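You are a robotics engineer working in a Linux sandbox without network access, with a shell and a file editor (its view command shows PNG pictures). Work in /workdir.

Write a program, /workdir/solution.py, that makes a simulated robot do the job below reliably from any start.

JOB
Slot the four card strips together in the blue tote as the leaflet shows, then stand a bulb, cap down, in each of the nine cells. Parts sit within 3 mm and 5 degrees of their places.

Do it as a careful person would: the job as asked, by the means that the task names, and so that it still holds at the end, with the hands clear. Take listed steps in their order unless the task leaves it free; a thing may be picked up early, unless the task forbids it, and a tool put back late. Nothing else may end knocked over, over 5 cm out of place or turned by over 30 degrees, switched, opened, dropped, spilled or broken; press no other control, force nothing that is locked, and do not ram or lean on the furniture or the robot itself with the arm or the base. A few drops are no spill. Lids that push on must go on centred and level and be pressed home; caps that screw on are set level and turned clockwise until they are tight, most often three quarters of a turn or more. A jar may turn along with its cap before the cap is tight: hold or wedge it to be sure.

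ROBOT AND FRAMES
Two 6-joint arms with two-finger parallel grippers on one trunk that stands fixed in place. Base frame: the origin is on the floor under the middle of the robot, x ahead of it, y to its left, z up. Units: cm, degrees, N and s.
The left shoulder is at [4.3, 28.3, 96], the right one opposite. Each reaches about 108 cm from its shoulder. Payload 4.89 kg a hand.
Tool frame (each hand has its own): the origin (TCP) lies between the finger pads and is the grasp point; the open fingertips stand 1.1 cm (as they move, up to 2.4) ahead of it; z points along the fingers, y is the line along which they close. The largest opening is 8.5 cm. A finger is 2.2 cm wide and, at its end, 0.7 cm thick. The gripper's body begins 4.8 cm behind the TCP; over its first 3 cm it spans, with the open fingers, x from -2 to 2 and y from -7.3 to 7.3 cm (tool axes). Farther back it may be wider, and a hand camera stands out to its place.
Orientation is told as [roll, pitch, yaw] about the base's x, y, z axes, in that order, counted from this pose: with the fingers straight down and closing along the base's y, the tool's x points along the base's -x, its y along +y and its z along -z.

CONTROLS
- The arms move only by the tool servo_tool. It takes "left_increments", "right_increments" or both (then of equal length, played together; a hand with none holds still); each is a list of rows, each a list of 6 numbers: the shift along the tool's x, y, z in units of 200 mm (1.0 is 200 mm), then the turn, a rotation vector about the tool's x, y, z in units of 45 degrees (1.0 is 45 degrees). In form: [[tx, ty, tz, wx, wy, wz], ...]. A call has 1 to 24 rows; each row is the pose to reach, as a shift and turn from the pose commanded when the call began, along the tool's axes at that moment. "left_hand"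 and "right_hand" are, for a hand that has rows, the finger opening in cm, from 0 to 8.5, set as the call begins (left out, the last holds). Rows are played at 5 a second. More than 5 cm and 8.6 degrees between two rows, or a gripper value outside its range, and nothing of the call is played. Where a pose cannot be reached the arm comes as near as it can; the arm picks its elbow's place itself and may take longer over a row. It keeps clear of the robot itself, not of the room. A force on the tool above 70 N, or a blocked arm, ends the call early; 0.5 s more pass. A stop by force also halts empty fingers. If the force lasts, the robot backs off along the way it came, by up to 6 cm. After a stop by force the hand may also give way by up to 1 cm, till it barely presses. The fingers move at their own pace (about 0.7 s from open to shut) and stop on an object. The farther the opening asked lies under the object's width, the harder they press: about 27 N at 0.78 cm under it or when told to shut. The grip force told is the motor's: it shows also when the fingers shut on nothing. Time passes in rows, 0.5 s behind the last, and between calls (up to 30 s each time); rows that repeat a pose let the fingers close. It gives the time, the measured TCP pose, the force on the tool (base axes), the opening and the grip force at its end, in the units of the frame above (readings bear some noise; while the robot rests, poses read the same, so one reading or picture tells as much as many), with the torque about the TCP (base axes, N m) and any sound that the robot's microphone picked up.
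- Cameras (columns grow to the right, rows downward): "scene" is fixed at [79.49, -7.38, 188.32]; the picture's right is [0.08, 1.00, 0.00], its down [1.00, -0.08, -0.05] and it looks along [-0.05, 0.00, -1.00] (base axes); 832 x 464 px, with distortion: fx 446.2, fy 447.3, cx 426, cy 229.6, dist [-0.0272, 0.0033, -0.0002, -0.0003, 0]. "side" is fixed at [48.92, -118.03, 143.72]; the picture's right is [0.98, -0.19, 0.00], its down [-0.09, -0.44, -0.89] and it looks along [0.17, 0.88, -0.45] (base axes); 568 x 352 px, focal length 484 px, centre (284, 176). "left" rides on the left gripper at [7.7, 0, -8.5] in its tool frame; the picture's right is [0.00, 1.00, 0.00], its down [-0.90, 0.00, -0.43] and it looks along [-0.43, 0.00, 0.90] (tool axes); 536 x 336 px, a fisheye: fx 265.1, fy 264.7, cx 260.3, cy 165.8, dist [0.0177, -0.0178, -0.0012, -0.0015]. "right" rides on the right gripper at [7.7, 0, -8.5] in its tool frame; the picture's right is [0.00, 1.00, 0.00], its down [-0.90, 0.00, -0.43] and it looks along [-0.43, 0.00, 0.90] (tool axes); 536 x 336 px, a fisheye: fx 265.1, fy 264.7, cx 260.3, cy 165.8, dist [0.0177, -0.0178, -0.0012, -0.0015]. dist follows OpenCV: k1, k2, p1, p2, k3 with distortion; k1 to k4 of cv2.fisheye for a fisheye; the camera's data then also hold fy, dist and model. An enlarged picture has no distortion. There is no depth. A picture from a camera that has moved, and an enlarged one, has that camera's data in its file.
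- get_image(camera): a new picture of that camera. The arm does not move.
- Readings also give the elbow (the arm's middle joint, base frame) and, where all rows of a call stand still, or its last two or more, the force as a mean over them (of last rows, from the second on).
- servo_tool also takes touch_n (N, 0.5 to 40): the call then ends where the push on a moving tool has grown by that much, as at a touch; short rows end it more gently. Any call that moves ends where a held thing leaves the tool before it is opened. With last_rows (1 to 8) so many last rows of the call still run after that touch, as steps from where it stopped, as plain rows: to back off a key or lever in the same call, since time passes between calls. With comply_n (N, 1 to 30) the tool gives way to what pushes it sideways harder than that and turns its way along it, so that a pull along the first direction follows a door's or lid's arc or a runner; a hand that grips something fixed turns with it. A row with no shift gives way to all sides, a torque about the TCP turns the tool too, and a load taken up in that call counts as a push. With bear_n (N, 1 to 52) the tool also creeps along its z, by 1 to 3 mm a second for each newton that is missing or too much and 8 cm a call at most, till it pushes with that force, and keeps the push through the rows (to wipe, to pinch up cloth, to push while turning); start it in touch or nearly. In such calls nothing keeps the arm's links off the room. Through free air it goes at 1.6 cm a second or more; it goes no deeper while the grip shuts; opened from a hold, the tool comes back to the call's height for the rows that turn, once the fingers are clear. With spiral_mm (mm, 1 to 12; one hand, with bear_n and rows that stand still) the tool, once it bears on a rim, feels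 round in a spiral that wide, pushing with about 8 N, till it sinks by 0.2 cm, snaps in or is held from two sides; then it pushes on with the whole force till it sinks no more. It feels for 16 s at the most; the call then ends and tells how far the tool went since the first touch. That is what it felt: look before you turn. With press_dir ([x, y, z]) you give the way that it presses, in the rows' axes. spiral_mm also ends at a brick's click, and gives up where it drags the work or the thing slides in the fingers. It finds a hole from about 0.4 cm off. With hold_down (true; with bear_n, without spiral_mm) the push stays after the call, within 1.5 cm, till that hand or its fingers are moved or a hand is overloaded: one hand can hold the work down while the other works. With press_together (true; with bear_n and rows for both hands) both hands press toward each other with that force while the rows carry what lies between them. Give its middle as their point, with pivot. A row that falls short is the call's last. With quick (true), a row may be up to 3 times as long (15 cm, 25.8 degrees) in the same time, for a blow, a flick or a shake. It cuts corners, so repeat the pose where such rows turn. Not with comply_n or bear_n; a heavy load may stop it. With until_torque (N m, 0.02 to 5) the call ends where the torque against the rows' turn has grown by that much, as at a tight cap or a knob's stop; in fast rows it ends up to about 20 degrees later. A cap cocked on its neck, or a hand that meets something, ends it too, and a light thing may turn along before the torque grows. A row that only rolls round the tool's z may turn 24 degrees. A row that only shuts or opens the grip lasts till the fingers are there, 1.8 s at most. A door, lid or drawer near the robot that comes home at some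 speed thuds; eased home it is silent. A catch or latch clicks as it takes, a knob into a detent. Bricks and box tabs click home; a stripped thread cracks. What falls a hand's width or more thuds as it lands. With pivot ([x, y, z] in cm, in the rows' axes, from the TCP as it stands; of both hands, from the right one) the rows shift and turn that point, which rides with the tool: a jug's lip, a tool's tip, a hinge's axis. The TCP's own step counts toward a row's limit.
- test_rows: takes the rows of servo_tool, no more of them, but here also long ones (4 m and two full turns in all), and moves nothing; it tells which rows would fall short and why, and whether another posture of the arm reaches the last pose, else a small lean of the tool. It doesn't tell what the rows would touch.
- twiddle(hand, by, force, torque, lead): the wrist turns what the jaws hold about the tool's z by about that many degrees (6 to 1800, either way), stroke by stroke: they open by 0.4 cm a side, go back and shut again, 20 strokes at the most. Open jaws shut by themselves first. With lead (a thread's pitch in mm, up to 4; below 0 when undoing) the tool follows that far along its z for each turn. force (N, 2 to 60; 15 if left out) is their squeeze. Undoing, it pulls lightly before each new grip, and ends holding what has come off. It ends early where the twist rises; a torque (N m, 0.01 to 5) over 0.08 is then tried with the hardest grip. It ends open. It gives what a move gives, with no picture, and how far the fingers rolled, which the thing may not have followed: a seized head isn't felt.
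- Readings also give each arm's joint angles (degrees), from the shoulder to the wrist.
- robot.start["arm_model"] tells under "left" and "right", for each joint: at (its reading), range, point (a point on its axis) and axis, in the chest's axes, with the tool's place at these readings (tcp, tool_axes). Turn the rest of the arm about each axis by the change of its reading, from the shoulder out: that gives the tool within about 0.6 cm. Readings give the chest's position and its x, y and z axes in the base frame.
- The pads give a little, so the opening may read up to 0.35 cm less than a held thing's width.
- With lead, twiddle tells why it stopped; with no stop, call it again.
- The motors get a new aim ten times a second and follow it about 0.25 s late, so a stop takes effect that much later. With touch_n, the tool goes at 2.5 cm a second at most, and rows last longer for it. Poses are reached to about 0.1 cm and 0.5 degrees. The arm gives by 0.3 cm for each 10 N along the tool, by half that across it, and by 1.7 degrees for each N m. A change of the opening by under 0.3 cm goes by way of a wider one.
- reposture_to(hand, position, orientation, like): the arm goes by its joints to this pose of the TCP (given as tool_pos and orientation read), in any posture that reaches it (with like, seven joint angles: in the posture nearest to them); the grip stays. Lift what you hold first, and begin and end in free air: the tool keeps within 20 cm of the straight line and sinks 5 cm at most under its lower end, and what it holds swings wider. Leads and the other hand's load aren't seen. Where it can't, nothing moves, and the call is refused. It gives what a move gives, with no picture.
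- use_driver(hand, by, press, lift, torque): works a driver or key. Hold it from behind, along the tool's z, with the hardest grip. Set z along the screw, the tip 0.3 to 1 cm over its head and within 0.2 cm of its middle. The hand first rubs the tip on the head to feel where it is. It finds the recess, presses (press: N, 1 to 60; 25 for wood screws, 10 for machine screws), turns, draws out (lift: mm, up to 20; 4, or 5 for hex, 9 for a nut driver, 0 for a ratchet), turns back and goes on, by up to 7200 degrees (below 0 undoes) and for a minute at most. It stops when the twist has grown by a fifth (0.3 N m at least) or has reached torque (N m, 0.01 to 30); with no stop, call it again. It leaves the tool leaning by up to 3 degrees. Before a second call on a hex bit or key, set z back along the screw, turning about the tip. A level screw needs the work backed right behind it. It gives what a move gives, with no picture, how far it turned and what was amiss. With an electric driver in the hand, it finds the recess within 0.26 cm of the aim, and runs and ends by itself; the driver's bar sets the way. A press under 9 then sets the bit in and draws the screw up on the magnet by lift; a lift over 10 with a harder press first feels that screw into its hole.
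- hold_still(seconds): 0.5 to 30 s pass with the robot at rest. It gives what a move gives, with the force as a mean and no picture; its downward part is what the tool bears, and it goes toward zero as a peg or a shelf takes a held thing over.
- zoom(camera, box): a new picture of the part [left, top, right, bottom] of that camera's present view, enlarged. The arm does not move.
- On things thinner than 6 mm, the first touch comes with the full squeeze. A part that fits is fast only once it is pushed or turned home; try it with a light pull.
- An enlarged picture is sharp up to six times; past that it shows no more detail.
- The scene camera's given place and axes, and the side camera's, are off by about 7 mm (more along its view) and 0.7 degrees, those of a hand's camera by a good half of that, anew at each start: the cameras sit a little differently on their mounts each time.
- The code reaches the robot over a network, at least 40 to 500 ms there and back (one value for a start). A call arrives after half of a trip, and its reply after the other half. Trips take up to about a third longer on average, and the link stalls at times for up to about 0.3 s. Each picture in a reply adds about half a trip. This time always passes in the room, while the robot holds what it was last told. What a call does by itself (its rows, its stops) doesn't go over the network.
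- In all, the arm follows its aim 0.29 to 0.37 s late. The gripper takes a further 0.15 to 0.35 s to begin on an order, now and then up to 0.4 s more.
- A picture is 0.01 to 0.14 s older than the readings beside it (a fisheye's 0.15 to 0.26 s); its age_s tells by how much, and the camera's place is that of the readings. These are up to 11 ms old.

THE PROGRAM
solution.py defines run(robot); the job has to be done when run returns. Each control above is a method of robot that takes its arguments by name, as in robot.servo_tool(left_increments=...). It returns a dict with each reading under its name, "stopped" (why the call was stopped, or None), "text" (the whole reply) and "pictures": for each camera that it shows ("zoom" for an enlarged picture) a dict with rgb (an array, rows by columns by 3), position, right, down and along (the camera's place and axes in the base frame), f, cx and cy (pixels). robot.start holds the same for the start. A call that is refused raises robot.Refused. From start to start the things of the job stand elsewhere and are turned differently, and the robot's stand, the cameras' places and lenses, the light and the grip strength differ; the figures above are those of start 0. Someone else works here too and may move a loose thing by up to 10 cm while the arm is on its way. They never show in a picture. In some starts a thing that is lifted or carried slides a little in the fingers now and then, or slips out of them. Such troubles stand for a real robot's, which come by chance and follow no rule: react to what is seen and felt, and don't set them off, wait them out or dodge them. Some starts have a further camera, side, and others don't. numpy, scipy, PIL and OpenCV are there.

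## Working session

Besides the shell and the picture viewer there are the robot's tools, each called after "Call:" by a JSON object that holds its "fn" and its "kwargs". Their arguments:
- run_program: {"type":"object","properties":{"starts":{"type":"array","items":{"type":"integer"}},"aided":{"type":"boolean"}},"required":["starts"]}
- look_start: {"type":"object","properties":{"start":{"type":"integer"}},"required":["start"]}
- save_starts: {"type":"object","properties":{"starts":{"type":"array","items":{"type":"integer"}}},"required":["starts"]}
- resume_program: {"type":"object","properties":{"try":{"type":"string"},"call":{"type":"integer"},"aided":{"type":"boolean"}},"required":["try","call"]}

Start 0 reads:
t: 0.0
left_tool_pos: [60.61, 21.85, 101.28]
left_orientation: [0.0, 0.0, 0.0]
left_contact_force: [-0.8, 0.4, -0.2]
left_torque: [0.01, 0.02, -0.01]
left_gripper_width: 8.54
left_finger_force: 0.0
left_joint angles: [7.0, 12.7, 0.0, 95.1, 107.8, 90.0, 6.9]
left_elbow: [15.23, 40.2, 137.56]
right_tool_pos: [51.32, -22.59, 102.9]
right_orientation: [0.0, 0.0, 0.0]
right_contact_force: [0.6, 0.6, -0.6]
right_torque: [0.01, 0.0, 0.02]
right_gripper_width: 8.53
right_finger_force: 0.0
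right_joint angles: [7.4, -0.1, 0.0, 107.0, 106.9, 90.0, 7.4]
right_elbow: [5.74, -41.27, 138.5]
chest position: [-0.01, -0.01, 96.0]
chest axes: [[1.0, -0.0002, 0.0], [0.0002, 1.0, 0.0], [0.0, 0.0, 1.0]]
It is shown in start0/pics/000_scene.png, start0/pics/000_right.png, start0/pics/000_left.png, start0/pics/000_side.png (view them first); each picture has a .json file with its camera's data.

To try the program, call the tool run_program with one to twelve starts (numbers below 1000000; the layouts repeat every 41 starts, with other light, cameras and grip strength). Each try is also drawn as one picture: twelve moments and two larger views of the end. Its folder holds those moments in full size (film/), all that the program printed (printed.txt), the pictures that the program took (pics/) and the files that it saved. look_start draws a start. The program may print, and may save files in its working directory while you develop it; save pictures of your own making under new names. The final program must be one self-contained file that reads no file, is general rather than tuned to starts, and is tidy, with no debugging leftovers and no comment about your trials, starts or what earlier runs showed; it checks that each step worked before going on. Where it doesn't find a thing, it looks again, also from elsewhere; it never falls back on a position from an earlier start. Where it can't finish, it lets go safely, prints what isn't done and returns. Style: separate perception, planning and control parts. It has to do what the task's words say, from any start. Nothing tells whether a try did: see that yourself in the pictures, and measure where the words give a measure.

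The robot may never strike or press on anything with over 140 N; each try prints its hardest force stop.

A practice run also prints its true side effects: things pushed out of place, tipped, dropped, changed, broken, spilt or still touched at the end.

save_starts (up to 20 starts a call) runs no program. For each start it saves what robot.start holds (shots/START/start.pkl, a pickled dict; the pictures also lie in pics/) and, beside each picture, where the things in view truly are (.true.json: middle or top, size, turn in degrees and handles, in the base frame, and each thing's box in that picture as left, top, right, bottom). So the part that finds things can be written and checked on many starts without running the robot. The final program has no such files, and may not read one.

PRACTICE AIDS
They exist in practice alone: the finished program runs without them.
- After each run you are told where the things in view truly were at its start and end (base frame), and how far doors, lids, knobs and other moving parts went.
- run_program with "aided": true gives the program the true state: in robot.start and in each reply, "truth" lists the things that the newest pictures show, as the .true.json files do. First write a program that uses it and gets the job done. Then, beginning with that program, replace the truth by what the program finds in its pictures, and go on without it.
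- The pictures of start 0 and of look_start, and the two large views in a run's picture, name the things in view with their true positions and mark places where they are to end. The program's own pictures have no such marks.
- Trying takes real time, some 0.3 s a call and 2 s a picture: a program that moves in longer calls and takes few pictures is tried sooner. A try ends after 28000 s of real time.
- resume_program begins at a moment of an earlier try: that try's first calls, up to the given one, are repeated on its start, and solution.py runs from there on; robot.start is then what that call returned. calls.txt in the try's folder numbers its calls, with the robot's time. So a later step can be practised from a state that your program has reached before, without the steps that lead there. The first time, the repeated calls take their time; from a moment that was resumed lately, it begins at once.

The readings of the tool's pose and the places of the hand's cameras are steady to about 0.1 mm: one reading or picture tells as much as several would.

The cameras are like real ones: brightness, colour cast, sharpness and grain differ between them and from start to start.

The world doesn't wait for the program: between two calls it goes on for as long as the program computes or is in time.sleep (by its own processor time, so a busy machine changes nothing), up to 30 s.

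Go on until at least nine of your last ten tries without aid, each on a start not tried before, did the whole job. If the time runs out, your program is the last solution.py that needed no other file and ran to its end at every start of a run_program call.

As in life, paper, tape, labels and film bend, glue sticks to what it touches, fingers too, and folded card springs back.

```bash
cd /workdir; ls -laR . | head -50; for f in start0/pics/*.json; do echo $f; cat $f; echo; done; nproc; free -g; python3 -V
```

```text
.:
total 16
drwxr-xr-x  4 agent agent 4096 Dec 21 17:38 .
drwxr-xr-x 22 root  root  4096 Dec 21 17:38 ..
drwxr-xr-x  2 agent agent 4096 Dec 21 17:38 pics
drwxr-xr-x  3 agent agent 4096 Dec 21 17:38 start0

./pics:
total 8
drwxr-xr-x 2 agent agent 4096 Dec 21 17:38 .
drwxr-xr-x 4 agent agent 4096 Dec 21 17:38 ..

./start0:
total 12
drwxr-xr-x 3 agent agent 4096 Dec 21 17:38 .
drwxr-xr-x 4 agent agent 4096 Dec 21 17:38 ..
drwxr-xr-x 2 agent agent 4096 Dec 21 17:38 pics

./start0/pics:
total 1320
drwxr-xr-x 2 agent agent   4096 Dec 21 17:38 .
drwxr-xr-x 3 agent agent   4096 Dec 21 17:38 ..
-rw-r--r-- 1 agent agent    271 Jan  1  1970 000_left.json
-rw-r--r-- 1 agent agent 262743 Jan  1  1970 000_left.png
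-rw-r--r-- 1 agent agent    270 Jan  1  1970 000_right.json
-rw-r--r-- 1 agent agent 252319 Jan  1  1970 000_right.png
-rw-r--r-- 1 agent agent    272 Jan  1  1970 000_scene.json
-rw-r--r-- 1 agent agent 484837 Jan  1  1970 000_scene.png
-rw-r--r-- 1 agent agent    197 Jan  1  1970 000_side.json
-rw-r--r-- 1 agent agent 316324 Jan  1  1970 000_side.png
start0/pics/000_left.json
{"position": [52.88, 21.91, 109.75], "right": [-0.0011, 1.0, -0.0003], "down": [0.9026, 0.0011, 0.4306], "along": [0.4306, 0.0002, -0.9026], "f": 265.1, "cx": 260.3, "cy": 165.8, "fy": 264.7, "dist": [0.0177, -0.0178, -0.0012, -0.0015], "model": "fisheye", "age_s": 0.22}
start0/pics/000_right.json
{"position": [43.61, -22.46, 111.34], "right": [-0.0011, 1.0, 0.0003], "down": [0.9023, 0.0009, 0.431], "along": [0.431, 0.0008, -0.9023], "f": 265.1, "cx": 260.3, "cy": 165.8, "fy": 264.7, "dist": [0.0177, -0.0178, -0.0012, -0.0015], "model": "fisheye", "age_s": 0.194}
start0/pics/000_scene.json
{"position": [79.49, -7.38, 188.32], "right": [0.077, 0.997, 0.0], "down": [0.9959, -0.077, -0.0478], "along": [-0.0476, 0.0037, -0.9989], "f": 446.2, "cx": 426.0, "cy": 229.6, "fy": 447.3, "dist": [-0.0272, 0.0033, -0.0002, -0.0003, 0], "model": "radial", "age_s": 0.108}
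start0/pics/000_side.json
{"position": [48.92, -118.03, 143.72], "right": [0.9814, -0.192, 0.0], "down": [-0.0866, -0.4428, -0.8924], "along": [0.1714, 0.8758, -0.4512], "f": 483.6, "cx": 284.0, "cy": 176.0, "age_s": 0.107}
2
               total        used        free      shared  buff/cache   available
Mem:               3           0           3           0           0           3
Swap:              0           0           0
Python 3.13.15
```

View /workdir/start0/pics/000_scene.png

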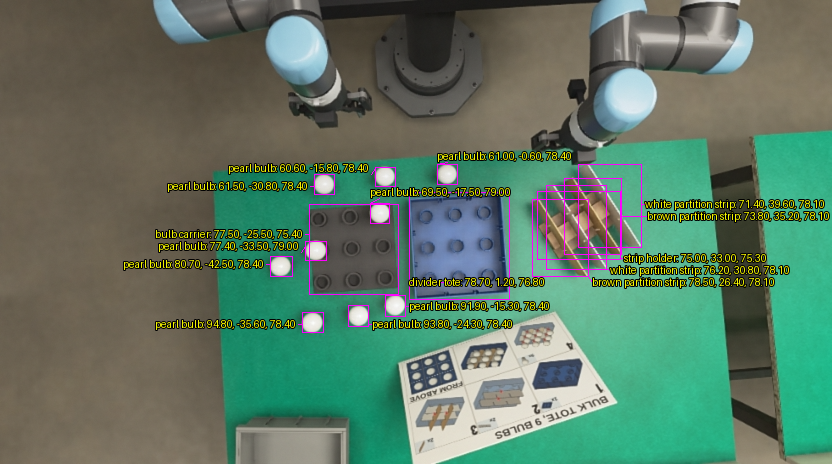

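View /workdir/start0/pics/000_right.png

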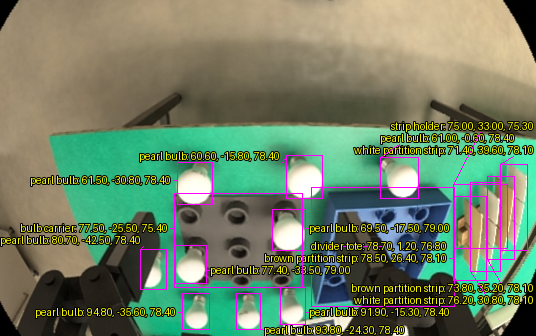

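View /workdir/start0/pics/000_left.png

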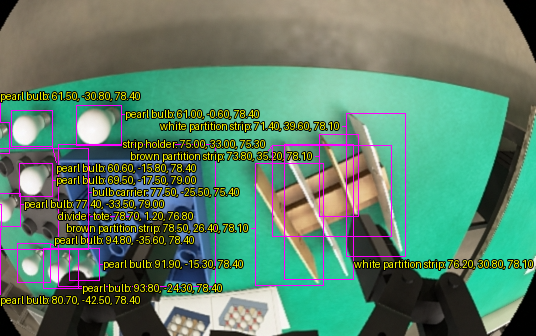

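View /workdir/start0/pics/000_side.png

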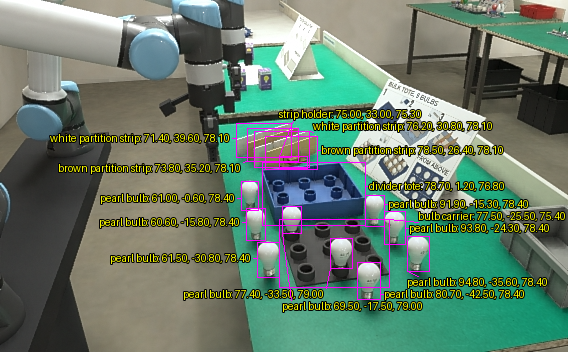

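Call:
{"fn": "save_starts", "kwargs": {"starts": [0,1,2,3,4,5,6,7,8,9,10,11,12,13,14,15,16,17,18,19]}}

```text
shots/0: start.pkl, pics/000_scene.true.json, pics/000_right.true.json, pics/000_left.true.json, pics/000_side.true.json
shots/1: start.pkl, pics/000_scene.true.json, pics/000_right.true.json, pics/000_left.true.json, pics/000_side.true.json
shots/2: start.pkl, pics/000_scene.true.json, pics/000_right.true.json, pics/000_left.true.json, pics/000_side.true.json
shots/3: start.pkl, pics/000_scene.true.json, pics/000_right.true.json, pics/000_left.true.json, pics/000_side.true.json
shots/4: start.pkl, pics/000_scene.true.json, pics/000_right.true.json, pics/000_left.true.json, pics/000_side.true.json
shots/5: start.pkl, pics/000_scene.true.json, pics/000_right.true.json, pics/000_left.true.json, pics/000_side.true.json
shots/6: start.pkl, pics/000_scene.true.json, pics/000_right.true.json, pics/000_left.true.json, pics/000_side.true.json
shots/7: start.pkl, pics/000_scene.true.json, pics/000_right.true.json, pics/000_left.true.json, pics/000_side.true.json
shots/8: start.pkl, pics/000_scene.true.json, pics/000_right.true.json, pics/000_left.true.json, pics/000_side.true.json
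shots/9: start.pkl, pics/000_scene.true.json, pics/000_right.true.json, pics/000_left.true.json, pics/000_side.true.json
shots/10: start.pkl, pics/000_scene.true.json, pics/000_right.true.json, pics/000_left.true.json, pics/000_side.true.json
shots/11: start.pkl, pics/000_scene.true.json, pics/000_right.true.json, pics/000_left.true.json, pics/000_side.true.json
shots/12: start.pkl, pics/000_scene.true.json, pics/000_right.true.json, pics/000_left.true.json, pics/000_side.true.json
shots/13: start.pkl, pics/000_scene.true.json, pics/000_right.true.json, pics/000_left.true.json, pics/000_side.true.json
shots/14: start.pkl, pics/000_scene.true.json, pics/000_right.true.json, pics/000_left.true.json, pics/000_side.true.json
shots/15: start.pkl, pics/000_scene.true.json, pics/000_right.true.json, pics/000_left.true.json, pics/000_side.true.json
shots/16: start.pkl, pics/000_scene.true.json, pics/000_right.true.json, pics/000_left.true.json, pics/000_side.true.json
shots/17: start.pkl, pics/000_scene.true.json, pics/000_right.true.json, pics/000_left.true.json, pics/000_side.true.json
shots/18: start.pkl, pics/000_scene.true.json, pics/000_right.true.json, pics/000_left.true.json, pics/000_side.true.json
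shots/19: start.pkl, pics/000_scene.true.json, pics/000_right.true.json, pics/000_left.true.json, pics/000_side.true.json
```

```bash
cd /workdir; ls -R shots/0; cat shots/0/pics/000_scene.true.json; echo; python3 -c "
import pickle
s=pickle.load(open('shots/0/start.pkl','rb'))
for k,v in s.items():
    if k=='pictures':
        for c,p in v.items():
            print(c,{kk:(vv if kk!='rgb' else vv.shape) for kk,vv in p.items()})
    else: print(k,repr(v))
"; pip list 2>/dev/null
```

```text
shots/0:
pics
start.pkl

shots/0/pics:
000_left.json
000_left.png
000_left.true.json
000_right.json
000_right.png
000_right.true.json
000_scene.json
000_scene.png
000_scene.true.json
000_side.json
000_side.png
000_side.true.json
{"time_s": 0.0, "things": [{"name": "divider tote", "centre": [78.7, 1.2, 76.8], "size": [24.8, 23.0, 5.6], "yaw": 180.0, "tilt": 0, "foot_top_z": [74.0, 79.6], "box": [409, 192, 509, 299]}, {"name": "white partition strip", "centre": [71.4, 39.6, 78.1], "size": [23.8, 0.3, 6.6], "yaw": 28.0, "tilt": 0, "foot_top_z": [74.8, 81.4], "box": [578, 164, 641, 247]}, {"name": "brown partition strip", "centre": [73.8, 35.2, 78.1], "size": [22.0, 0.3, 6.6], "yaw": 28.0, "tilt": 0, "foot_top_z": [74.8, 81.4], "box": [564, 178, 621, 254]}, {"name": "white partition strip", "centre": [76.2, 30.8, 78.1], "size": [23.8, 0.3, 6.6], "yaw": 28.0, "tilt": 0, "foot_top_z": [74.8, 81.4], "box": [546, 185, 606, 269]}, {"name": "brown partition strip", "centre": [78.5, 26.4, 78.1], "size": [22.0, 0.3, 6.6], "yaw": 28.0, "tilt": 0, "foot_top_z": [74.8, 81.4], "box": [532, 199, 588, 276]}, {"name": "pearl bulb", "centre": [91.9, -15.3, 78.4], "size": [4.9, 4.9, 8.8], "yaw": -171.0, "tilt": 0, "foot_top_z": [74.0, 82.8], "box": [385, 295, 405, 316]}, {"name": "pearl bulb", "centre":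 [93.8, -24.3, 78.4], "size": [4.9, 4.9, 8.8], "yaw": -66.0, "tilt": 0, "foot_top_z": [74.0, 82.8], "box": [348, 305, 368, 326]}, {"name": "pearl bulb", "centre": [77.4, -33.5, 79.0], "size": [4.9, 4.9, 8.8], "yaw": 4.0, "tilt": 0, "foot_top_z": [74.6, 83.4], "box": [305, 241, 326, 260]}, {"name": "pearl bulb", "centre": [61.0, -0.6, 78.4], "size": [4.9, 4.9, 8.8], "yaw": 65.0, "tilt": 0, "foot_top_z": [74.0, 82.8], "box": [437, 164, 457, 184]}, {"name": "pearl bulb", "centre": [61.5, -30.8, 78.4], "size": [4.9, 4.9, 8.8], "yaw": -115.0, "tilt": 0, "foot_top_z": [74.0, 82.8], "box": [314, 174, 334, 194]}, {"name": "pearl bulb", "centre": [94.8, -35.6, 78.4], "size": [4.9, 4.9, 8.8], "yaw": 14.0, "tilt": 0, "foot_top_z": [74.0, 82.8], "box": [302, 312, 323, 332]}, {"name": "pearl bulb", "centre": [69.5, -17.5, 79.0], "size": [4.9, 4.9, 8.8], "yaw": 132.0, "tilt": 0, "foot_top_z": [74.6, 83.4], "box": [370, 203, 389, 223]}, {"name": "pearl bulb", "centre": [60.6, -15.8, 78.4], "size": [4.9, 4.9, 8.8], "yaw": 110.0, "tilt": 0, "foot_top_z": [74.0, 82.8], "box": [375, 167, 395, 186]}, {"name": "pearl bulb", "centre": [80.7, -42.5, 78.4], "size": [4.9, 4.9, 8.8], "yaw": -2.0, "tilt": 0, "foot_top_z": [74.0, 82.8], "box": [270, 256, 292, 276]}, {"name": "strip holder", "centre": [75.0, 33.0, 75.3], "size": [19.0, 10.0, 2.6], "yaw": -62.0, "tilt": 0, "foot_top_z": [74.0, 76.6], "box": [537, 191, 620, 259]}, {"name": "bulb carrier", "centre": [77.5, -25.5, 75.4], "size": [21.6, 21.6, 2.8], "yaw": -90.0, "tilt": 0, "foot_top_z": [74.0, 76.8], "box": [309, 204, 398, 294]}]}
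stopped None
text 't: 0.0\nleft_tool_pos: [60.61, 21.85, 101.28]\nleft_orientation: [0.0, 0.0, 0.0]\nleft_contact_force: [-0.8, 0.4, -0.2]\nleft_torque: [0.01, 0.02, -0.01]\nleft_gripper_width: 8.54\nleft_finger_force: 0.0\nleft_joint angles: [7.0, 12.7, 0.0, 95.1, 107.8, 90.0, 6.9]\nleft_elbow: [15.23, 40.2, 137.56]\nright_tool_pos: [51.32, -22.59, 102.9]\nright_orientation: [0.0, 0.0, 0.0]\nright_contact_force: [0.6, 0.6, -0.6]\nright_torque: [0.01, 0.0, 0.02]\nright_gripper_width: 8.53\nright_finger_force: 0.0\nright_joint angles: [7.4, -0.1, 0.0, 107.0, 106.9, 90.0, 7.4]\nright_elbow: [5.74, -41.27, 138.5]\nchest position: [-0.01, -0.01, 96.0]\nchest axes: [[1.0, -0.0002, 0.0], [0.0002, 1.0, 0.0], [0.0, 0.0, 1.0]]'
t 0.0
left_tool_pos [60.61, 21.85, 101.28]
left_orientation [0.0, 0.0, 0.0]
left_contact_force [-0.8, 0.4, -0.2]
left_torque [0.01, 0.02, -0.01]
left_gripper_width 8.54
left_finger_force 0.0
left_joint angles [7.0, 12.7, 0.0, 95.1, 107.8, 90.0, 6.9]
left_elbow [15.23, 40.2, 137.56]
right_tool_pos [51.32, -22.59, 102.9]
right_orientation [0.0, 0.0, 0.0]
right_contact_force [0.6, 0.6, -0.6]
right_torque [0.01, 0.0, 0.02]
right_gripper_width 8.53
right_finger_force 0.0
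right_joint angles [7.4, -0.1, 0.0, 107.0, 106.9, 90.0, 7.4]
right_elbow [5.74, -41.27, 138.5]
chest position [-0.01, -0.01, 96.0]
chest axes [[1.0, -0.0002, 0.0], [0.0002, 1.0, 0.0], [0.0, 0.0, 1.0]]
scene {'position': array([ 79.49,  -7.38, 188.32]), 'right': array([0.077, 0.997, 0.   ]), 'down': array([ 0.9959, -0.077 , -0.0478]), 'along': array([-0.0476,  0.0037, -0.9989]), 'f': 446.2, 'cx': 426.0, 'cy': 229.6, 'fy': 447.3, 'dist': array([-0.0272,  0.0033, -0.0002, -0.0003,  0.    ]), 'model': 'radial', 'age_s': 0.108, 'rgb': (464, 832, 3)}
right {'position': array([ 43.61, -22.46, 111.34]), 'right': array([-1.1e-03,  1.0e+00,  3.0e-04]), 'down': array([9.023e-01, 9.000e-04, 4.310e-01]), 'along': array([ 4.310e-01,  8.000e-04, -9.023e-01]), 'f': 265.1, 'cx': 260.3, 'cy': 165.8, 'fy': 264.7, 'dist': array([ 0.0177, -0.0178, -0.0012, -0.0015]), 'model': 'fisheye', 'age_s': 0.194, 'rgb': (336, 536, 3)}
left {'position': array([ 52.88,  21.91, 109.75]), 'right': array([-1.1e-03,  1.0e+00, -3.0e-04]), 'down': array([0.9026, 0.0011, 0.4306]), 'along': array([ 4.306e-01,  2.000e-04, -9.026e-01]), 'f': 265.1, 'cx': 260.3, 'cy': 165.8, 'fy': 264.7, 'dist': array([ 0.0177, -0.0178, -0.0012, -0.0015]), 'model': 'fisheye', 'age_s': 0.22, 'rgb': (336, 536, 3)}
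side {'position': array([  48.92, -118.03,  143.72]), 'right': array([ 0.9814, -0.192 ,  0.    ]), 'down': array([-0.0866, -0.4428, -0.8924]), 'along': array([ 0.1714,  0.8758, -0.4512]), 'f': 483.6, 'cx': 284.0, 'cy': 176.0, 'age_s': 0.107, 'rgb': (352, 568, 3)}
arm_model {'left': {'at': [6.95, 12.67, 0.0, 95.12, 107.79, 90.0, 6.94], 'range': [[-170.0, 170.0], [-95.0, 112.0], [0.0, 0.0], [2.0, 164.0], [-66.0, 273.0], [-170.0, 170.0], [-175.0, 175.0]], 'point': [[6.0, 42.0, 0.0], [4.33, 28.3, 0.0], [4.33, 28.3, 0.0], [15.17, 40.18, 41.47], [52.22, 35.66, 29.48], [50.68, 23.05, 29.48], [60.61, 21.84, 19.48]], 'axis': [[0.0, 0.0, -1.0], [0.1211, 0.9926, 0.0], [0.0, 0.0, 0.0], [0.1211, 0.9926, 0.0], [-0.1211, -0.9926, 0.0], [0.9926, -0.1211, 0.0], [0.0, 0.0001, 1.0]], 'slides': [False, False, False, False, False, False, False], 'tcp': [60.61, 21.84, 5.28], 'tool_axes': [[-1.0, 0.0002, 0.0], [0.0002, 1.0, -0.0001], [0.0, -0.0001, -1.0]]}, 'right': {'at': [7.43, -0.09, 0.0, 107.01, 106.93, 89.99, 7.44], 'range': [[-170.0, 170.0], [-95.0, 112.0], [0.0, 0.0], [2.0, 164.0], [-66.0, 273.0], [-170.0, 170.0], [-175.0, 175.0]], 'point': [[6.0, -42.0, 0.0], [4.22, -28.32, 0.0], [4.22, -28.32, 0.0], [5.84, -41.32, 42.5], [43.03, -36.47, 31.09], [41.39, -23.87, 31.09], [51.3, -22.58, 21.09]], 'axis': [[0.0, 0.0, 1.0], [-0.1293, 0.9916, 0.0], [0.0, 0.0, 0.0], [-0.1293, 0.9916, 0.0], [0.1293, -0.9916, 0.0], [-0.9916, -0.1293, -0.0002], [0.0001, 0.0002, -1.0]], 'slides': [False, False, False, False, False, False, False], 'tcp': [51.31, -22.58, 6.89], 'tool_axes': [[-1.0, 0.0003, -0.0001], [0.0003, 1.0, 0.0002], [0.0001, 0.0002, -1.0]]}}
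```

```bash
cd /workdir; python3 -c "
import json,glob,pickle
for s in range(20):
    T=json.load(open(f'shots/{s}/pics/000_scene.true.json'))['things']
    st=pickle.load(open(f'shots/{s}/start.pkl','rb'))
    print('=== ',s, list(st['pictures']), st['left_tool_pos'],st['right_tool_pos'],st['chest position'], st['pictures']['scene']['position'], st['pictures']['scene']['rgb'].shape, st['pictures']['left']['rgb'].shape)
    for t in T:
        if 'pearl' not in t['name']: print('  ',t['name'],t['centre'],t['size'],t['yaw'],t['tilt'],t['foot_top_z'])
    print('  ',[ (t['centre']) for t in T if 'pearl' in t['name']], set(tuple(t['size']) for t in T if 'pearl' in t['name']))
"; python3 -c "import numpy,scipy,cv2,PIL; print(numpy.__version__,scipy.__version__,cv2.__version__,PIL.__version__)"; python3 -c "import matplotlib; print(matplotlib.__version__)"; which gcc g++
```

```text
===  0 ['scene', 'right', 'left', 'side'] [60.61, 21.85, 101.28] [51.32, -22.59, 102.9] [-0.01, -0.01, 96.0] [ 79.49  -7.38 188.32] (464, 832, 3) (336, 536, 3)
   divider tote [78.7, 1.2, 76.8] [24.8, 23.0, 5.6] 180.0 0 [74.0, 79.6]
   white partition strip [71.4, 39.6, 78.1] [23.8, 0.3, 6.6] 28.0 0 [74.8, 81.4]
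   brown partition strip [73.8, 35.2, 78.1] [22.0, 0.3, 6.6] 28.0 0 [74.8, 81.4]
   white partition strip [76.2, 30.8, 78.1] [23.8, 0.3, 6.6] 28.0 0 [74.8, 81.4]
   brown partition strip [78.5, 26.4, 78.1] [22.0, 0.3, 6.6] 28.0 0 [74.8, 81.4]
   strip holder [75.0, 33.0, 75.3] [19.0, 10.0, 2.6] -62.0 0 [74.0, 76.6]
   bulb carrier [77.5, -25.5, 75.4] [21.6, 21.6, 2.8] -90.0 0 [74.0, 76.8]
   [[91.9, -15.3, 78.4], [93.8, -24.3, 78.4], [77.4, -33.5, 79.0], [61.0, -0.6, 78.4], [61.5, -30.8, 78.4], [94.8, -35.6, 78.4], [69.5, -17.5, 79.0], [60.6, -15.8, 78.4], [80.7, -42.5, 78.4]] {(4.9, 4.9, 8.8)}
===  1 ['scene', 'right', 'left', 'side'] [52.46, 19.78, 108.23] [60.39, -21.45, 99.03] [0.01, -0.0, 96.01] [ 90.4   -3.15 187.53] (464, 832, 3) (336, 536, 3)
   divider tote [75.6, 7.3, 76.8] [24.8, 23.0, 5.6] -11.0 0 [74.0, 79.6]
   white partition strip [75.7, 42.4, 78.1] [23.8, 0.3, 6.6] 11.0 0 [74.8, 81.4]
   brown partition strip [76.7, 37.5, 78.1] [22.0, 0.3, 6.6] 11.0 0 [74.8, 81.4]
   white partition strip [77.6, 32.6, 78.1] [23.8, 0.3, 6.6] 11.0 0 [74.8, 81.4]
   brown partition strip [78.6, 27.7, 78.1] [22.0, 0.3, 6.6] 11.0 0 [74.8, 81.4]
   bulb carrier [77.5, -25.5, 75.4] [21.6, 21.6, 2.8] -90.0 0 [74.0, 76.8]
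   strip holder [77.1, 35.1, 75.3] [19.0, 10.0, 2.6] -79.0 0 [74.0, 76.6]
   [[100.3, -19.1, 78.4], [61.4, -32.7, 78.4], [72.9, -41.9, 78.4], [61.3, -24.4, 78.4], [88.9, -11.6, 78.4], [104.0, -29.4, 78.4], [82.4, -43.8, 78.4], [61.2, -12.7, 78.4], [93.3, -41.5, 78.4]] {(4.9, 4.9, 8.8)}
===  2 ['scene', 'right', 'left', 'side'] [52.68, 19.17, 106.49] [52.1, -29.37, 100.79] [-0.01, 0.01, 95.99] [ 52.56  14.08 183.2 ] (464, 832, 3) (336, 536, 3)
   divider tote [79.6, 4.8, 76.8] [24.8, 23.0, 5.6] -14.0 0 [74.0, 79.6]
   white partition strip [83.4, 43.9, 78.1] [23.8, 0.3, 6.6] -16.0 0 [74.8, 81.4]
   brown partition strip [81.9, 39.1, 78.1] [22.0, 0.3, 6.6] -16.0 0 [74.8, 81.4]
   white partition strip [80.5, 34.3, 78.1] [23.8, 0.3, 6.6] -16.0 0 [74.8, 81.4]
   brown partition strip [79.1, 29.5, 78.1] [22.0, 0.3, 6.6] -16.0 0 [74.8, 81.4]
   bulb carrier [82.5, -25.5, 75.4] [21.6, 21.6, 2.8] -90.0 0 [74.0, 76.8]
   [[91.7, -47.2, 78.4], [98.4, -19.2, 78.4], [110.7, -27.1, 78.4], [85.9, -15.7, 79.0], [82.5, -25.5, 79.0], [73.4, -44.9, 78.4], [65.6, -31.0, 78.4], [67.3, -20.2, 76.0], [83.6, -44.1, 78.4]] {(4.9, 4.9, 8.8)}
===  3 ['scene', 'right', 'left', 'side'] [64.92, 24.34, 99.09] [57.96, -27.61, 108.81] [-0.01, 0.01, 96.01] [ 57.51 -12.74 183.8 ] (464, 832, 3) (336, 536, 3)
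   divider tote [73.3, 1.1, 76.8] [24.8, 23.0, 5.6] 94.0 0 [74.0, 79.6]
   white partition strip [74.2, 34.7, 78.1] [23.8, 0.3, 6.6] 14.0 0 [74.8, 81.4]
   brown partition strip [75.4, 29.8, 78.1] [22.0, 0.3, 6.6] 14.0 0 [74.8, 81.4]
   white partition strip [76.6, 24.9, 78.1] [23.8, 0.3, 6.6] 14.0 0 [74.8, 81.4]
   brown partition strip [77.8, 20.1, 78.1] [22.0, 0.3, 6.6] 14.0 0 [74.8, 81.4]
   strip holder [76.0, 27.4, 75.3] [19.0, 10.0, 2.6] -76.0 0 [74.0, 76.6]
   bulb carrier [82.5, -30.5, 75.4] [21.6, 21.6, 2.8] -90.0 0 [74.0, 76.8]
   [[90.8, -14.7, 78.4], [78.2, -24.8, 79.0], [86.6, -25.9, 79.0], [93.0, -47.2, 78.4], [95.0, 0.9, 78.4], [99.7, -35.3, 78.4], [67.1, -17.3, 78.4], [66.7, -31.4, 78.4], [72.2, -46.3, 76.0]] {(4.9, 4.9, 8.8)}
===  4 ['scene', 'right', 'left', 'side'] [65.49, 30.15, 107.75] [62.73, -23.73, 102.84] [0.0, 0.0, 96.0] [ 35.55  27.3  214.31] (464, 832, 3) (336, 536, 3)
   divider tote [79.6, 15.3, 76.8] [24.8, 23.0, 5.6] 0.0 0 [74.0, 79.6]
   white partition strip [80.6, 53.0, 78.1] [23.8, 0.3, 6.6] 13.0 0 [74.8, 81.4]
   brown partition strip [81.7, 48.2, 78.1] [22.0, 0.3, 6.6] 13.0 0 [74.8, 81.4]
   white partition strip [82.8, 43.3, 78.1] [23.8, 0.3, 6.6] 13.0 0 [74.8, 81.4]
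   brown partition strip [83.9, 38.4, 78.1] [22.0, 0.3, 6.6] 13.0 0 [74.8, 81.4]
   bulb carrier [77.5, -15.5, 75.4] [21.6, 21.6, 2.8] -90.0 0 [74.0, 76.8]
   strip holder [82.2, 45.7, 75.3] [19.0, 10.0, 2.6] -77.0 0 [74.0, 76.6]
   [[88.3, -2.6, 78.4], [85.5, -15.5, 79.0], [97.7, -23.3, 78.4], [77.5, -7.5, 79.0], [77.5, -15.5, 79.0], [79.9, -36.5, 78.4], [61.4, -8.8, 78.4], [74.7, -28.7, 78.4], [60.0, -26.3, 78.4]] {(4.9, 4.9, 8.8)}
===  5 ['scene', 'right', 'left', 'side'] [55.37, 8.79, 107.33] [57.18, -39.05, 101.91] [0.0, -0.0, 96.02] [ 75.48 -18.49 187.05] (464, 832, 3) (336, 536, 3)
   divider tote [74.7, -4.8, 76.8] [24.8, 23.0, 5.6] -90.0 0 [74.0, 79.6]
   white partition strip [66.6, 28.7, 78.1] [23.8, 0.3, 6.6] 11.0 0 [74.8, 81.4]
   brown partition strip [67.5, 23.8, 78.1] [22.0, 0.3, 6.6] 11.0 0 [74.8, 81.4]
   white partition strip [68.5, 18.9, 78.1] [23.8, 0.3, 6.6] 11.0 0 [74.8, 81.4]
   brown partition strip [69.4, 13.9, 78.1] [22.0, 0.3, 6.6] 11.0 0 [74.8, 81.4]
   bulb carrier [72.5, -35.5, 75.4] [21.6, 21.6, 2.8] -90.0 0 [74.0, 76.8]
   strip holder [68.0, 21.3, 75.3] [19.0, 10.0, 2.6] -79.0 0 [74.0, 76.6]
   [[93.3, -33.3, 78.4], [75.9, -34.4, 79.0], [75.9, -43.9, 79.0], [56.1, -6.9, 78.4], [86.4, -54.2, 78.4], [55.6, -41.0, 78.4], [80.0, -22.8, 78.4], [57.8, -19.4, 78.4], [57.1, -56.3, 78.4]] {(4.9, 4.9, 8.8)}
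===  6 ['scene', 'right', 'left', 'side'] [61.49, 6.64, 103.26] [47.84, -38.9, 102.37] [-0.0, -0.01, 96.0] [ 55.33  -3.73 186.56] (464, 832, 3) (336, 536, 3)
   divider tote [79.0, -4.6, 76.8] [24.8, 23.0, 5.6] -7.0 0 [74.0, 79.6]
   white partition strip [87.9, 30.2, 78.1] [23.8, 0.3, 6.6] -11.0 0 [74.8, 81.4]
   brown partition strip [87.0, 25.3, 78.1] [22.0, 0.3, 6.6] -11.0 0 [74.8, 81.4]
   white partition strip [86.0, 20.4, 78.1] [23.8, 0.3, 6.6] -11.0 0 [74.8, 81.4]
   brown partition strip [85.0, 15.4, 78.1] [22.0, 0.3, 6.6] -11.0 0 [74.8, 81.4]
   strip holder [86.5, 22.8, 75.3] [19.0, 10.0, 2.6] -101.0 0 [74.0, 76.6]
   bulb carrier [82.5, -35.5, 75.4] [21.6, 21.6, 2.8] -90.0 0 [74.0, 76.8]
   [[87.0, -28.7, 79.0], [99.2, -36.0, 78.4], [84.4, -52.3, 78.4], [65.6, -27.5, 78.4], [96.5, -53.8, 78.4], [83.8, -38.5, 79.0], [65.4, -34.7, 78.4], [77.4, -30.7, 79.0], [64.6, -44.8, 78.4]] {(4.9, 4.9, 8.8)}
===  7 ['scene', 'right', 'left', 'side'] [63.53, 26.04, 100.64] [63.99, -28.96, 109.54] [-0.01, 0.01, 95.99] [ 51.37  25.84 179.85] (464, 832, 3) (336, 536, 3)
   divider tote [78.6, 10.7, 76.8] [24.8, 23.0, 5.6] -163.0 0 [74.0, 79.6]
   white partition strip [77.8, 46.1, 78.1] [23.8, 0.3, 6.6] 2.0 0 [74.8, 81.4]
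   brown partition strip [78.0, 41.1, 78.1] [22.0, 0.3, 6.6] 2.0 0 [74.8, 81.4]
   white partition strip [78.2, 36.1, 78.1] [23.8, 0.3, 6.6] 2.0 0 [74.8, 81.4]
   brown partition strip [78.4, 31.1, 78.1] [22.0, 0.3, 6.6] 2.0 0 [74.8, 81.4]
   strip holder [78.1, 38.6, 75.3] [19.0, 10.0, 2.6] -88.0 0 [74.0, 76.6]
   bulb carrier [77.5, -20.5, 75.4] [21.6, 21.6, 2.8] -90.0 0 [74.0, 76.8]
   [[93.3, -20.7, 78.4], [102.0, -25.8, 78.4], [86.4, -4.4, 76.0], [77.5, -12.5, 79.0], [79.8, -37.8, 78.4], [77.5, -28.5, 79.0], [60.7, -10.3, 78.4], [62.6, -18.1, 78.4], [60.9, -27.7, 78.4]] {(4.9, 4.9, 8.8)}
===  8 ['scene', 'right', 'left', 'side'] [55.52, 7.68, 105.51] [54.06, -29.35, 105.39] [-0.0, 0.01, 96.0] [ 87.86 -36.61 185.33] (464, 832, 3) (336, 536, 3)
   divider tote [67.5, 0.6, 76.8] [24.8, 23.0, 5.6] 96.0 0 [74.0, 79.6]
   white partition strip [67.2, 38.5, 78.1] [23.8, 0.3, 6.6] -10.0 0 [74.8, 81.4]
   brown partition strip [66.3, 33.5, 78.1] [22.0, 0.3, 6.6] -10.0 0 [74.8, 81.4]
   white partition strip [65.4, 28.6, 78.1] [23.8, 0.3, 6.6] -10.0 0 [74.8, 81.4]
   brown partition strip [64.6, 23.7, 78.1] [22.0, 0.3, 6.6] -10.0 0 [74.8, 81.4]
   bulb carrier [72.5, -30.5, 75.4] [21.6, 21.6, 2.8] -90.0 0 [74.0, 76.8]
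   strip holder [65.9, 31.1, 75.3] [19.0, 10.0, 2.6] -100.0 0 [74.0, 76.6]
   [[58.8, -28.6, 78.4], [92.4, -28.6, 78.4], [85.8, -49.0, 78.4], [67.6, -26.9, 79.0], [58.2, -51.0, 78.4], [75.5, -35.0, 79.0], [67.8, -48.3, 78.4], [91.3, -37.3, 78.4], [67.9, -37.5, 79.0]] {(4.9, 4.9, 8.8)}
===  9 ['scene', 'right', 'left', 'side'] [66.4, 21.44, 100.05] [68.92, -38.61, 101.99] [0.0, 0.02, 95.99] [ 40.83 -11.05 186.38] (464, 832, 3) (336, 536, 3)
   divider tote [66.7, 2.5, 76.8] [24.8, 23.0, 5.6] -1.0 0 [74.0, 79.6]
   white partition strip [72.4, 39.6, 78.1] [23.8, 0.3, 6.6] -5.0 0 [74.8, 81.4]
   brown partition strip [72.0, 34.6, 78.1] [22.0, 0.3, 6.6] -5.0 0 [74.8, 81.4]
   white partition strip [71.6, 29.6, 78.1] [23.8, 0.3, 6.6] -5.0 0 [74.8, 81.4]
   brown partition strip [71.2, 24.7, 78.1] [22.0, 0.3, 6.6] -5.0 0 [74.8, 81.4]
   strip holder [71.8, 32.1, 75.3] [19.0, 10.0, 2.6] -95.0 0 [74.0, 76.6]
   bulb carrier [67.5, -30.5, 75.4] [21.6, 21.6, 2.8] -90.0 0 [74.0, 76.8]
   [[75.5, -22.5, 79.0], [50.9, -23.2, 78.4], [83.8, -42.3, 78.4], [65.0, -20.3, 79.0], [70.7, -31.0, 79.0], [72.8, -45.5, 78.4], [58.3, -13.4, 78.4], [76.8, -14.7, 78.4], [50.0, -42.5, 78.4]] {(4.9, 4.9, 8.8)}
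===  10 ['scene', 'right', 'left', 'side'] [59.04, 20.1, 108.84] [56.91, -32.04, 108.73] [-0.0, 0.0, 96.0] [ 52.89 -26.18 180.1 ] (464, 832, 3) (336, 536, 3)
   divider tote [81.9, 6.8, 76.8] [24.8, 23.0, 5.6] -20.0 0 [74.0, 79.6]
   white partition strip [77.6, 42.2, 78.1] [23.8, 0.3, 6.6] -11.0 0 [74.8, 81.4]
   brown partition strip [76.6, 37.3, 78.1] [22.0, 0.3, 6.6] -11.0 0 [74.8, 81.4]
   white partition strip [75.7, 32.4, 78.1] [23.8, 0.3, 6.6] -11.0 0 [74.8, 81.4]
   brown partition strip [74.8, 27.4, 78.1] [22.0, 0.3, 6.6] -11.0 0 [74.8, 81.4]
   strip holder [76.2, 34.8, 75.3] [19.0, 10.0, 2.6] -101.0 0 [74.0, 76.6]
   bulb carrier [82.5, -25.5, 75.4] [21.6, 21.6, 2.8] -90.0 0 [74.0, 76.8]
   [[82.7, -45.5, 78.4], [98.8, -20.0, 76.0], [65.0, -28.4, 78.4], [74.6, -13.5, 76.3], [87.0, -28.3, 79.0], [93.1, -43.6, 78.4], [69.6, -43.5, 78.4], [78.8, -25.5, 79.0], [111.6, -21.8, 78.4]] {(4.9, 4.9, 8.8)}
===  11 ['scene', 'right', 'left', 'side'] [70.24, 22.82, 100.42] [65.15, -32.2, 99.3] [0.0, 0.01, 95.99] [ 39.73  10.69 178.5 ] (464, 832, 3) (336, 536, 3)
   divider tote [77.4, 2.8, 76.8] [24.8, 23.0, 5.6] -95.0 0 [74.0, 79.6]
   white partition strip [71.6, 36.5, 78.1] [23.8, 0.3, 6.6] 3.0 0 [74.8, 81.4]
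   brown partition strip [71.9, 31.5, 78.1] [22.0, 0.3, 6.6] 3.0 0 [74.8, 81.4]
   white partition strip [72.2, 26.5, 78.1] [23.8, 0.3, 6.6] 3.0 0 [74.8, 81.4]
   brown partition strip [72.4, 21.6, 78.1] [22.0, 0.3, 6.6] 3.0 0 [74.8, 81.4]
   strip holder [72.0, 29.0, 75.3] [19.0, 10.0, 2.6] -87.0 0 [74.0, 76.6]
   bulb carrier [77.5, -30.5, 75.4] [21.6, 21.6, 2.8] -90.0 0 [74.0, 76.8]
   [[88.1, -15.5, 76.0], [60.3, -20.5, 78.4], [87.7, -33.1, 79.0], [77.5, -22.5, 79.0], [59.4, -29.9, 78.4], [60.8, -45.2, 78.4], [84.1, -46.1, 78.4], [70.5, -45.3, 78.4], [103.3, -32.0, 78.4]] {(4.9, 4.9, 8.8)}
===  12 ['scene', 'right', 'left', 'side'] [59.15, 13.99, 105.39] [59.03, -43.39, 98.76] [0.01, -0.01, 96.0] [ 70.91   5.21 190.78] (464, 832, 3) (336, 536, 3)
   divider tote [80.7, 0.2, 76.8] [24.8, 23.0, 5.6] -74.0 0 [74.0, 79.6]
   white partition strip [79.0, 38.3, 78.1] [23.8, 0.3, 6.6] -23.0 0 [74.8, 81.4]
   brown partition strip [77.0, 33.7, 78.1] [22.0, 0.3, 6.6] -23.0 0 [74.8, 81.4]
   white partition strip [75.1, 29.1, 78.1] [23.8, 0.3, 6.6] -23.0 0 [74.8, 81.4]
   brown partition strip [73.2, 24.5, 78.1] [22.0, 0.3, 6.6] -23.0 0 [74.8, 81.4]
   bulb carrier [77.5, -30.5, 75.4] [21.6, 21.6, 2.8] -90.0 0 [74.0, 76.8]
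   strip holder [76.1, 31.4, 75.3] [19.0, 10.0, 2.6] -113.0 0 [74.0, 76.6]
   [[101.5, -40.0, 78.4], [85.5, -30.5, 79.0], [68.8, -47.1, 78.4], [61.6, -6.5, 78.4], [60.8, -38.5, 78.4], [84.2, -45.3, 78.4], [60.7, -19.0, 78.4], [76.6, -25.6, 79.0], [69.5, -38.5, 79.0]] {(4.9, 4.9, 8.8)}
===  13 ['scene', 'right', 'left', 'side'] [54.76, 11.98, 100.4] [54.89, -32.87, 108.81] [0.01, 0.02, 96.03] [ 44.27   7.33 183.76] (464, 832, 3) (336, 536, 3)
   divider tote [69.2, 8.4, 76.8] [24.8, 23.0, 5.6] -1.0 0 [74.0, 79.6]
   white partition strip [65.6, 39.5, 78.1] [23.8, 0.3, 6.6] 9.0 0 [74.8, 81.4]
   brown partition strip [66.5, 34.6, 78.1] [22.0, 0.3, 6.6] 9.0 0 [74.8, 81.4]
   white partition strip [67.3, 29.7, 78.1] [23.8, 0.3, 6.6] 9.0 0 [74.8, 81.4]
   brown partition strip [68.1, 24.7, 78.1] [22.0, 0.3, 6.6] 9.0 0 [74.8, 81.4]
   strip holder [66.9, 32.1, 75.3] [19.0, 10.0, 2.6] -81.0 0 [74.0, 76.6]
   bulb carrier [72.5, -25.5, 75.4] [21.6, 21.6, 2.8] -90.0 0 [74.0, 76.8]
   [[94.8, -28.2, 78.4], [55.7, -22.0, 78.4], [78.8, -9.1, 78.4], [87.6, 9.1, 78.4], [72.2, -29.6, 79.0], [68.4, -44.9, 78.4], [56.8, -10.9, 78.4], [63.3, -30.3, 79.0], [56.1, -31.3, 78.4]] {(4.9, 4.9, 8.8)}
===  14 ['scene', 'right', 'left', 'side'] [61.21, 22.07, 103.06] [52.25, -20.16, 107.27] [0.01, -0.01, 96.02] [ 34.52  12.45 187.33] (464, 832, 3) (336, 536, 3)
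   divider tote [65.1, 7.8, 76.8] [24.8, 23.0, 5.6] -1.0 0 [74.0, 79.6]
   white partition strip [62.4, 48.3, 78.1] [23.8, 0.3, 6.6] -15.0 0 [74.8, 81.4]
   brown partition strip [61.1, 43.4, 78.1] [22.0, 0.3, 6.6] -15.0 0 [74.8, 81.4]
   white partition strip [59.7, 38.6, 78.1] [23.8, 0.3, 6.6] -15.0 0 [74.8, 81.4]
   brown partition strip [58.4, 33.8, 78.1] [22.0, 0.3, 6.6] -15.0 0 [74.8, 81.4]
   strip holder [60.4, 41.0, 75.3] [19.0, 10.0, 2.6] -105.0 0 [74.0, 76.6]
   bulb carrier [67.5, -20.5, 75.4] [21.6, 21.6, 2.8] -90.0 0 [74.0, 76.8]
   [[84.6, -10.5, 78.4], [75.3, -39.6, 78.4], [86.0, -31.7, 78.4], [71.3, -17.4, 79.0], [50.8, -19.3, 78.4], [83.9, -20.5, 76.0], [51.9, -33.1, 78.4], [50.4, -11.1, 78.4], [71.1, -29.2, 79.0]] {(4.9, 4.9, 8.8)}
===  15 ['scene', 'right', 'left', 'side'] [55.41, 8.53, 102.15] [64.91, -36.33, 102.88] [0.0, -0.01, 95.97] [ 46.7   20.13 181.9 ] (464, 832, 3) (336, 536, 3)
   divider tote [67.2, 1.2, 76.8] [24.8, 23.0, 5.6] -90.0 0 [74.0, 79.6]
   white partition strip [65.6, 36.1, 78.1] [23.8, 0.3, 6.6] 9.0 0 [74.8, 81.4]
   brown partition strip [66.3, 31.1, 78.1] [22.0, 0.3, 6.6] 9.0 0 [74.8, 81.4]
   white partition strip [67.1, 26.2, 78.1] [23.8, 0.3, 6.6] 9.0 0 [74.8, 81.4]
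   brown partition strip [67.9, 21.2, 78.1] [22.0, 0.3, 6.6] 9.0 0 [74.8, 81.4]
   bulb carrier [67.5, -30.5, 75.4] [21.6, 21.6, 2.8] -90.0 0 [74.0, 76.8]
   strip holder [66.7, 28.7, 75.3] [19.0, 10.0, 2.6] -81.0 0 [74.0, 76.6]
   [[90.8, -19.1, 78.4], [84.0, -30.3, 76.0], [90.9, -47.3, 78.4], [68.4, -49.8, 78.4], [88.6, -27.2, 78.4], [71.0, -17.5, 78.4], [70.0, -28.4, 79.0], [51.5, -46.6, 78.4], [64.2, -38.8, 79.0]] {(4.9, 4.9, 8.8)}
===  16 ['scene', 'right', 'left', 'side'] [55.32, 8.91, 106.75] [50.15, -39.6, 103.94] [-0.03, 0.01, 96.0] [ 48.03 -11.46 189.8 ] (464, 832, 3) (336, 536, 3)
   divider tote [74.2, 0.7, 76.8] [24.8, 23.0, 5.6] -92.0 0 [74.0, 79.6]
   white partition strip [70.5, 37.8, 78.1] [23.8, 0.3, 6.6] 18.0 0 [74.8, 81.4]
   brown partition strip [72.0, 33.1, 78.1] [22.0, 0.3, 6.6] 18.0 0 [74.8, 81.4]
   white partition strip [73.6, 28.3, 78.1] [23.8, 0.3, 6.6] 18.0 0 [74.8, 81.4]
   brown partition strip [75.1, 23.6, 78.1] [22.0, 0.3, 6.6] 18.0 0 [74.8, 81.4]
   bulb carrier [72.5, -30.5, 75.4] [21.6, 21.6, 2.8] -90.0 0 [74.0, 76.8]
   strip holder [72.8, 30.7, 75.3] [19.0, 10.0, 2.6] -72.0 0 [74.0, 76.6]
   [[82.9, -48.3, 78.4], [80.8, -34.0, 79.0], [100.1, -26.2, 78.4], [54.8, -20.9, 78.4], [70.2, -47.7, 78.4], [55.8, -28.9, 78.4], [78.6, -17.4, 78.4], [55.6, -46.8, 78.4], [55.8, -10.4, 78.4]] {(4.9, 4.9, 8.8)}
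===  17 ['scene', 'right', 'left', 'side'] [66.16, 35.46, 109.35] [60.3, -25.29, 102.92] [0.01, 0.0, 96.01] [ 34.59   3.64 182.27] (464, 832, 3) (336, 536, 3)
   divider tote [75.1, 13.5, 76.8] [24.8, 23.0, 5.6] -172.0 0 [74.0, 79.6]
   white partition strip [78.5, 53.1, 78.1] [23.8, 0.3, 6.6] 8.0 0 [74.8, 81.4]
   brown partition strip [79.2, 48.1, 78.1] [22.0, 0.3, 6.6] 8.0 0 [74.8, 81.4]
   white partition strip [79.8, 43.2, 78.1] [23.8, 0.3, 6.6] 8.0 0 [74.8, 81.4]
   brown partition strip [80.5, 38.2, 78.1] [22.0, 0.3, 6.6] 8.0 0 [74.8, 81.4]
   bulb carrier [72.5, -15.5, 75.4] [21.6, 21.6, 2.8] -90.0 0 [74.0, 76.8]
   strip holder [79.5, 45.6, 75.3] [19.0, 10.0, 2.6] -82.0 0 [74.0, 76.6]
   [[67.9, -5.1, 79.0], [80.5, -15.5, 79.0], [53.5, -14.3, 78.4], [55.7, 10.0, 78.4], [68.6, -34.9, 78.4], [95.7, -28.0, 78.4], [57.1, -4.2, 78.4], [96.4, -13.5, 78.4], [55.8, -33.7, 78.4]] {(4.9, 4.9, 8.8)}
===  18 ['scene', 'right', 'left', 'side'] [55.15, 9.95, 109.49] [59.92, -30.39, 104.58] [-0.01, 0.0, 96.01] [ 50.58 -26.59 190.86] (464, 832, 3) (336, 536, 3)
   divider tote [75.8, -0.7, 76.8] [24.8, 23.0, 5.6] -99.0 0 [74.0, 79.6]
   white partition strip [85.7, 37.4, 78.1] [23.8, 0.3, 6.6] -5.0 0 [74.8, 81.4]
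   brown partition strip [85.2, 32.4, 78.1] [22.0, 0.3, 6.6] -5.0 0 [74.8, 81.4]
   white partition strip [84.8, 27.4, 78.1] [23.8, 0.3, 6.6] -5.0 0 [74.8, 81.4]
   brown partition strip [84.4, 22.5, 78.1] [22.0, 0.3, 6.6] -5.0 0 [74.8, 81.4]
   bulb carrier [72.5, -30.5, 75.4] [21.6, 21.6, 2.8] -90.0 0 [74.0, 76.8]
   [[88.0, -19.9, 76.0], [56.2, -8.1, 78.4], [67.7, -23.3, 79.0], [57.6, -27.3, 78.4], [76.4, -33.1, 79.0], [85.2, -50.8, 78.4], [88.3, -30.3, 78.4], [62.6, -49.5, 78.4], [59.9, -39.3, 78.4]] {(4.9, 4.9, 8.8)}
===  19 ['scene', 'right', 'left', 'side'] [58.53, 22.63, 102.46] [51.91, -21.15, 99.29] [0.01, -0.01, 95.99] [ 77.46  26.4  181.08] (464, 832, 3) (336, 536, 3)
   divider tote [71.5, 13.5, 76.8] [24.8, 23.0, 5.6] -81.0 0 [74.0, 79.6]
   white partition strip [62.4, 48.3, 78.1] [23.8, 0.3, 6.6] 3.0 0 [74.8, 81.4]
   brown partition strip [62.7, 43.3, 78.1] [22.0, 0.3, 6.6] 3.0 0 [74.8, 81.4]
   white partition strip [62.9, 38.3, 78.1] [23.8, 0.3, 6.6] 3.0 0 [74.8, 81.4]
   brown partition strip [63.2, 33.3, 78.1] [22.0, 0.3, 6.6] 3.0 0 [74.8, 81.4]
   bulb carrier [67.5, -15.5, 75.4] [21.6, 21.6, 2.8] -90.0 0 [74.0, 76.8]
   strip holder [62.8, 40.8, 75.3] [19.0, 10.0, 2.6] -87.0 0 [74.0, 76.6]
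   [[69.0, -33.9, 78.4], [89.5, -24.5, 78.4], [51.8, -26.0, 78.4], [84.0, -15.8, 78.4], [50.8, -7.9, 78.4], [84.4, -6.2, 78.4], [51.0, -1.0, 78.4], [70.2, -18.8, 79.0], [53.7, -35.5, 78.4]] {(4.9, 4.9, 8.8)}
2.3.5 1.16.1 4.12.0 12.3.0Traceback (most recent call last):
  File "<string>", line 1, in <module>
    import matplotlib; print(matplotlib.__version__)
    ^^^^^^^^^^^^^^^^^
ModuleNotFoundError: No module named 'matplotlib'
which: no gcc in (/usr/local/sbin:/usr/local/bin:/usr/sbin:/usr/bin:/sbin:/bin)
which: no g++ in (/usr/local/sbin:/usr/local/bin:/usr/sbin:/usr/bin:/sbin:/bin)
```

```bash
cd /workdir; mkdir -p view; python3 -c "
import cv2,numpy as np
ims=[cv2.imread(f'shots/{s}/pics/000_scene.png') for s in range(20)]
ims=[cv2.resize(i,(832,464)) for i in ims]
for k in range(0,20,4):
    cv2.imwrite(f'view/m{k}.png',np.vstack([np.hstack(ims[k:k+2]),np.hstack(ims[k+2:k+4])]))
"
```

```text
(no output)
```

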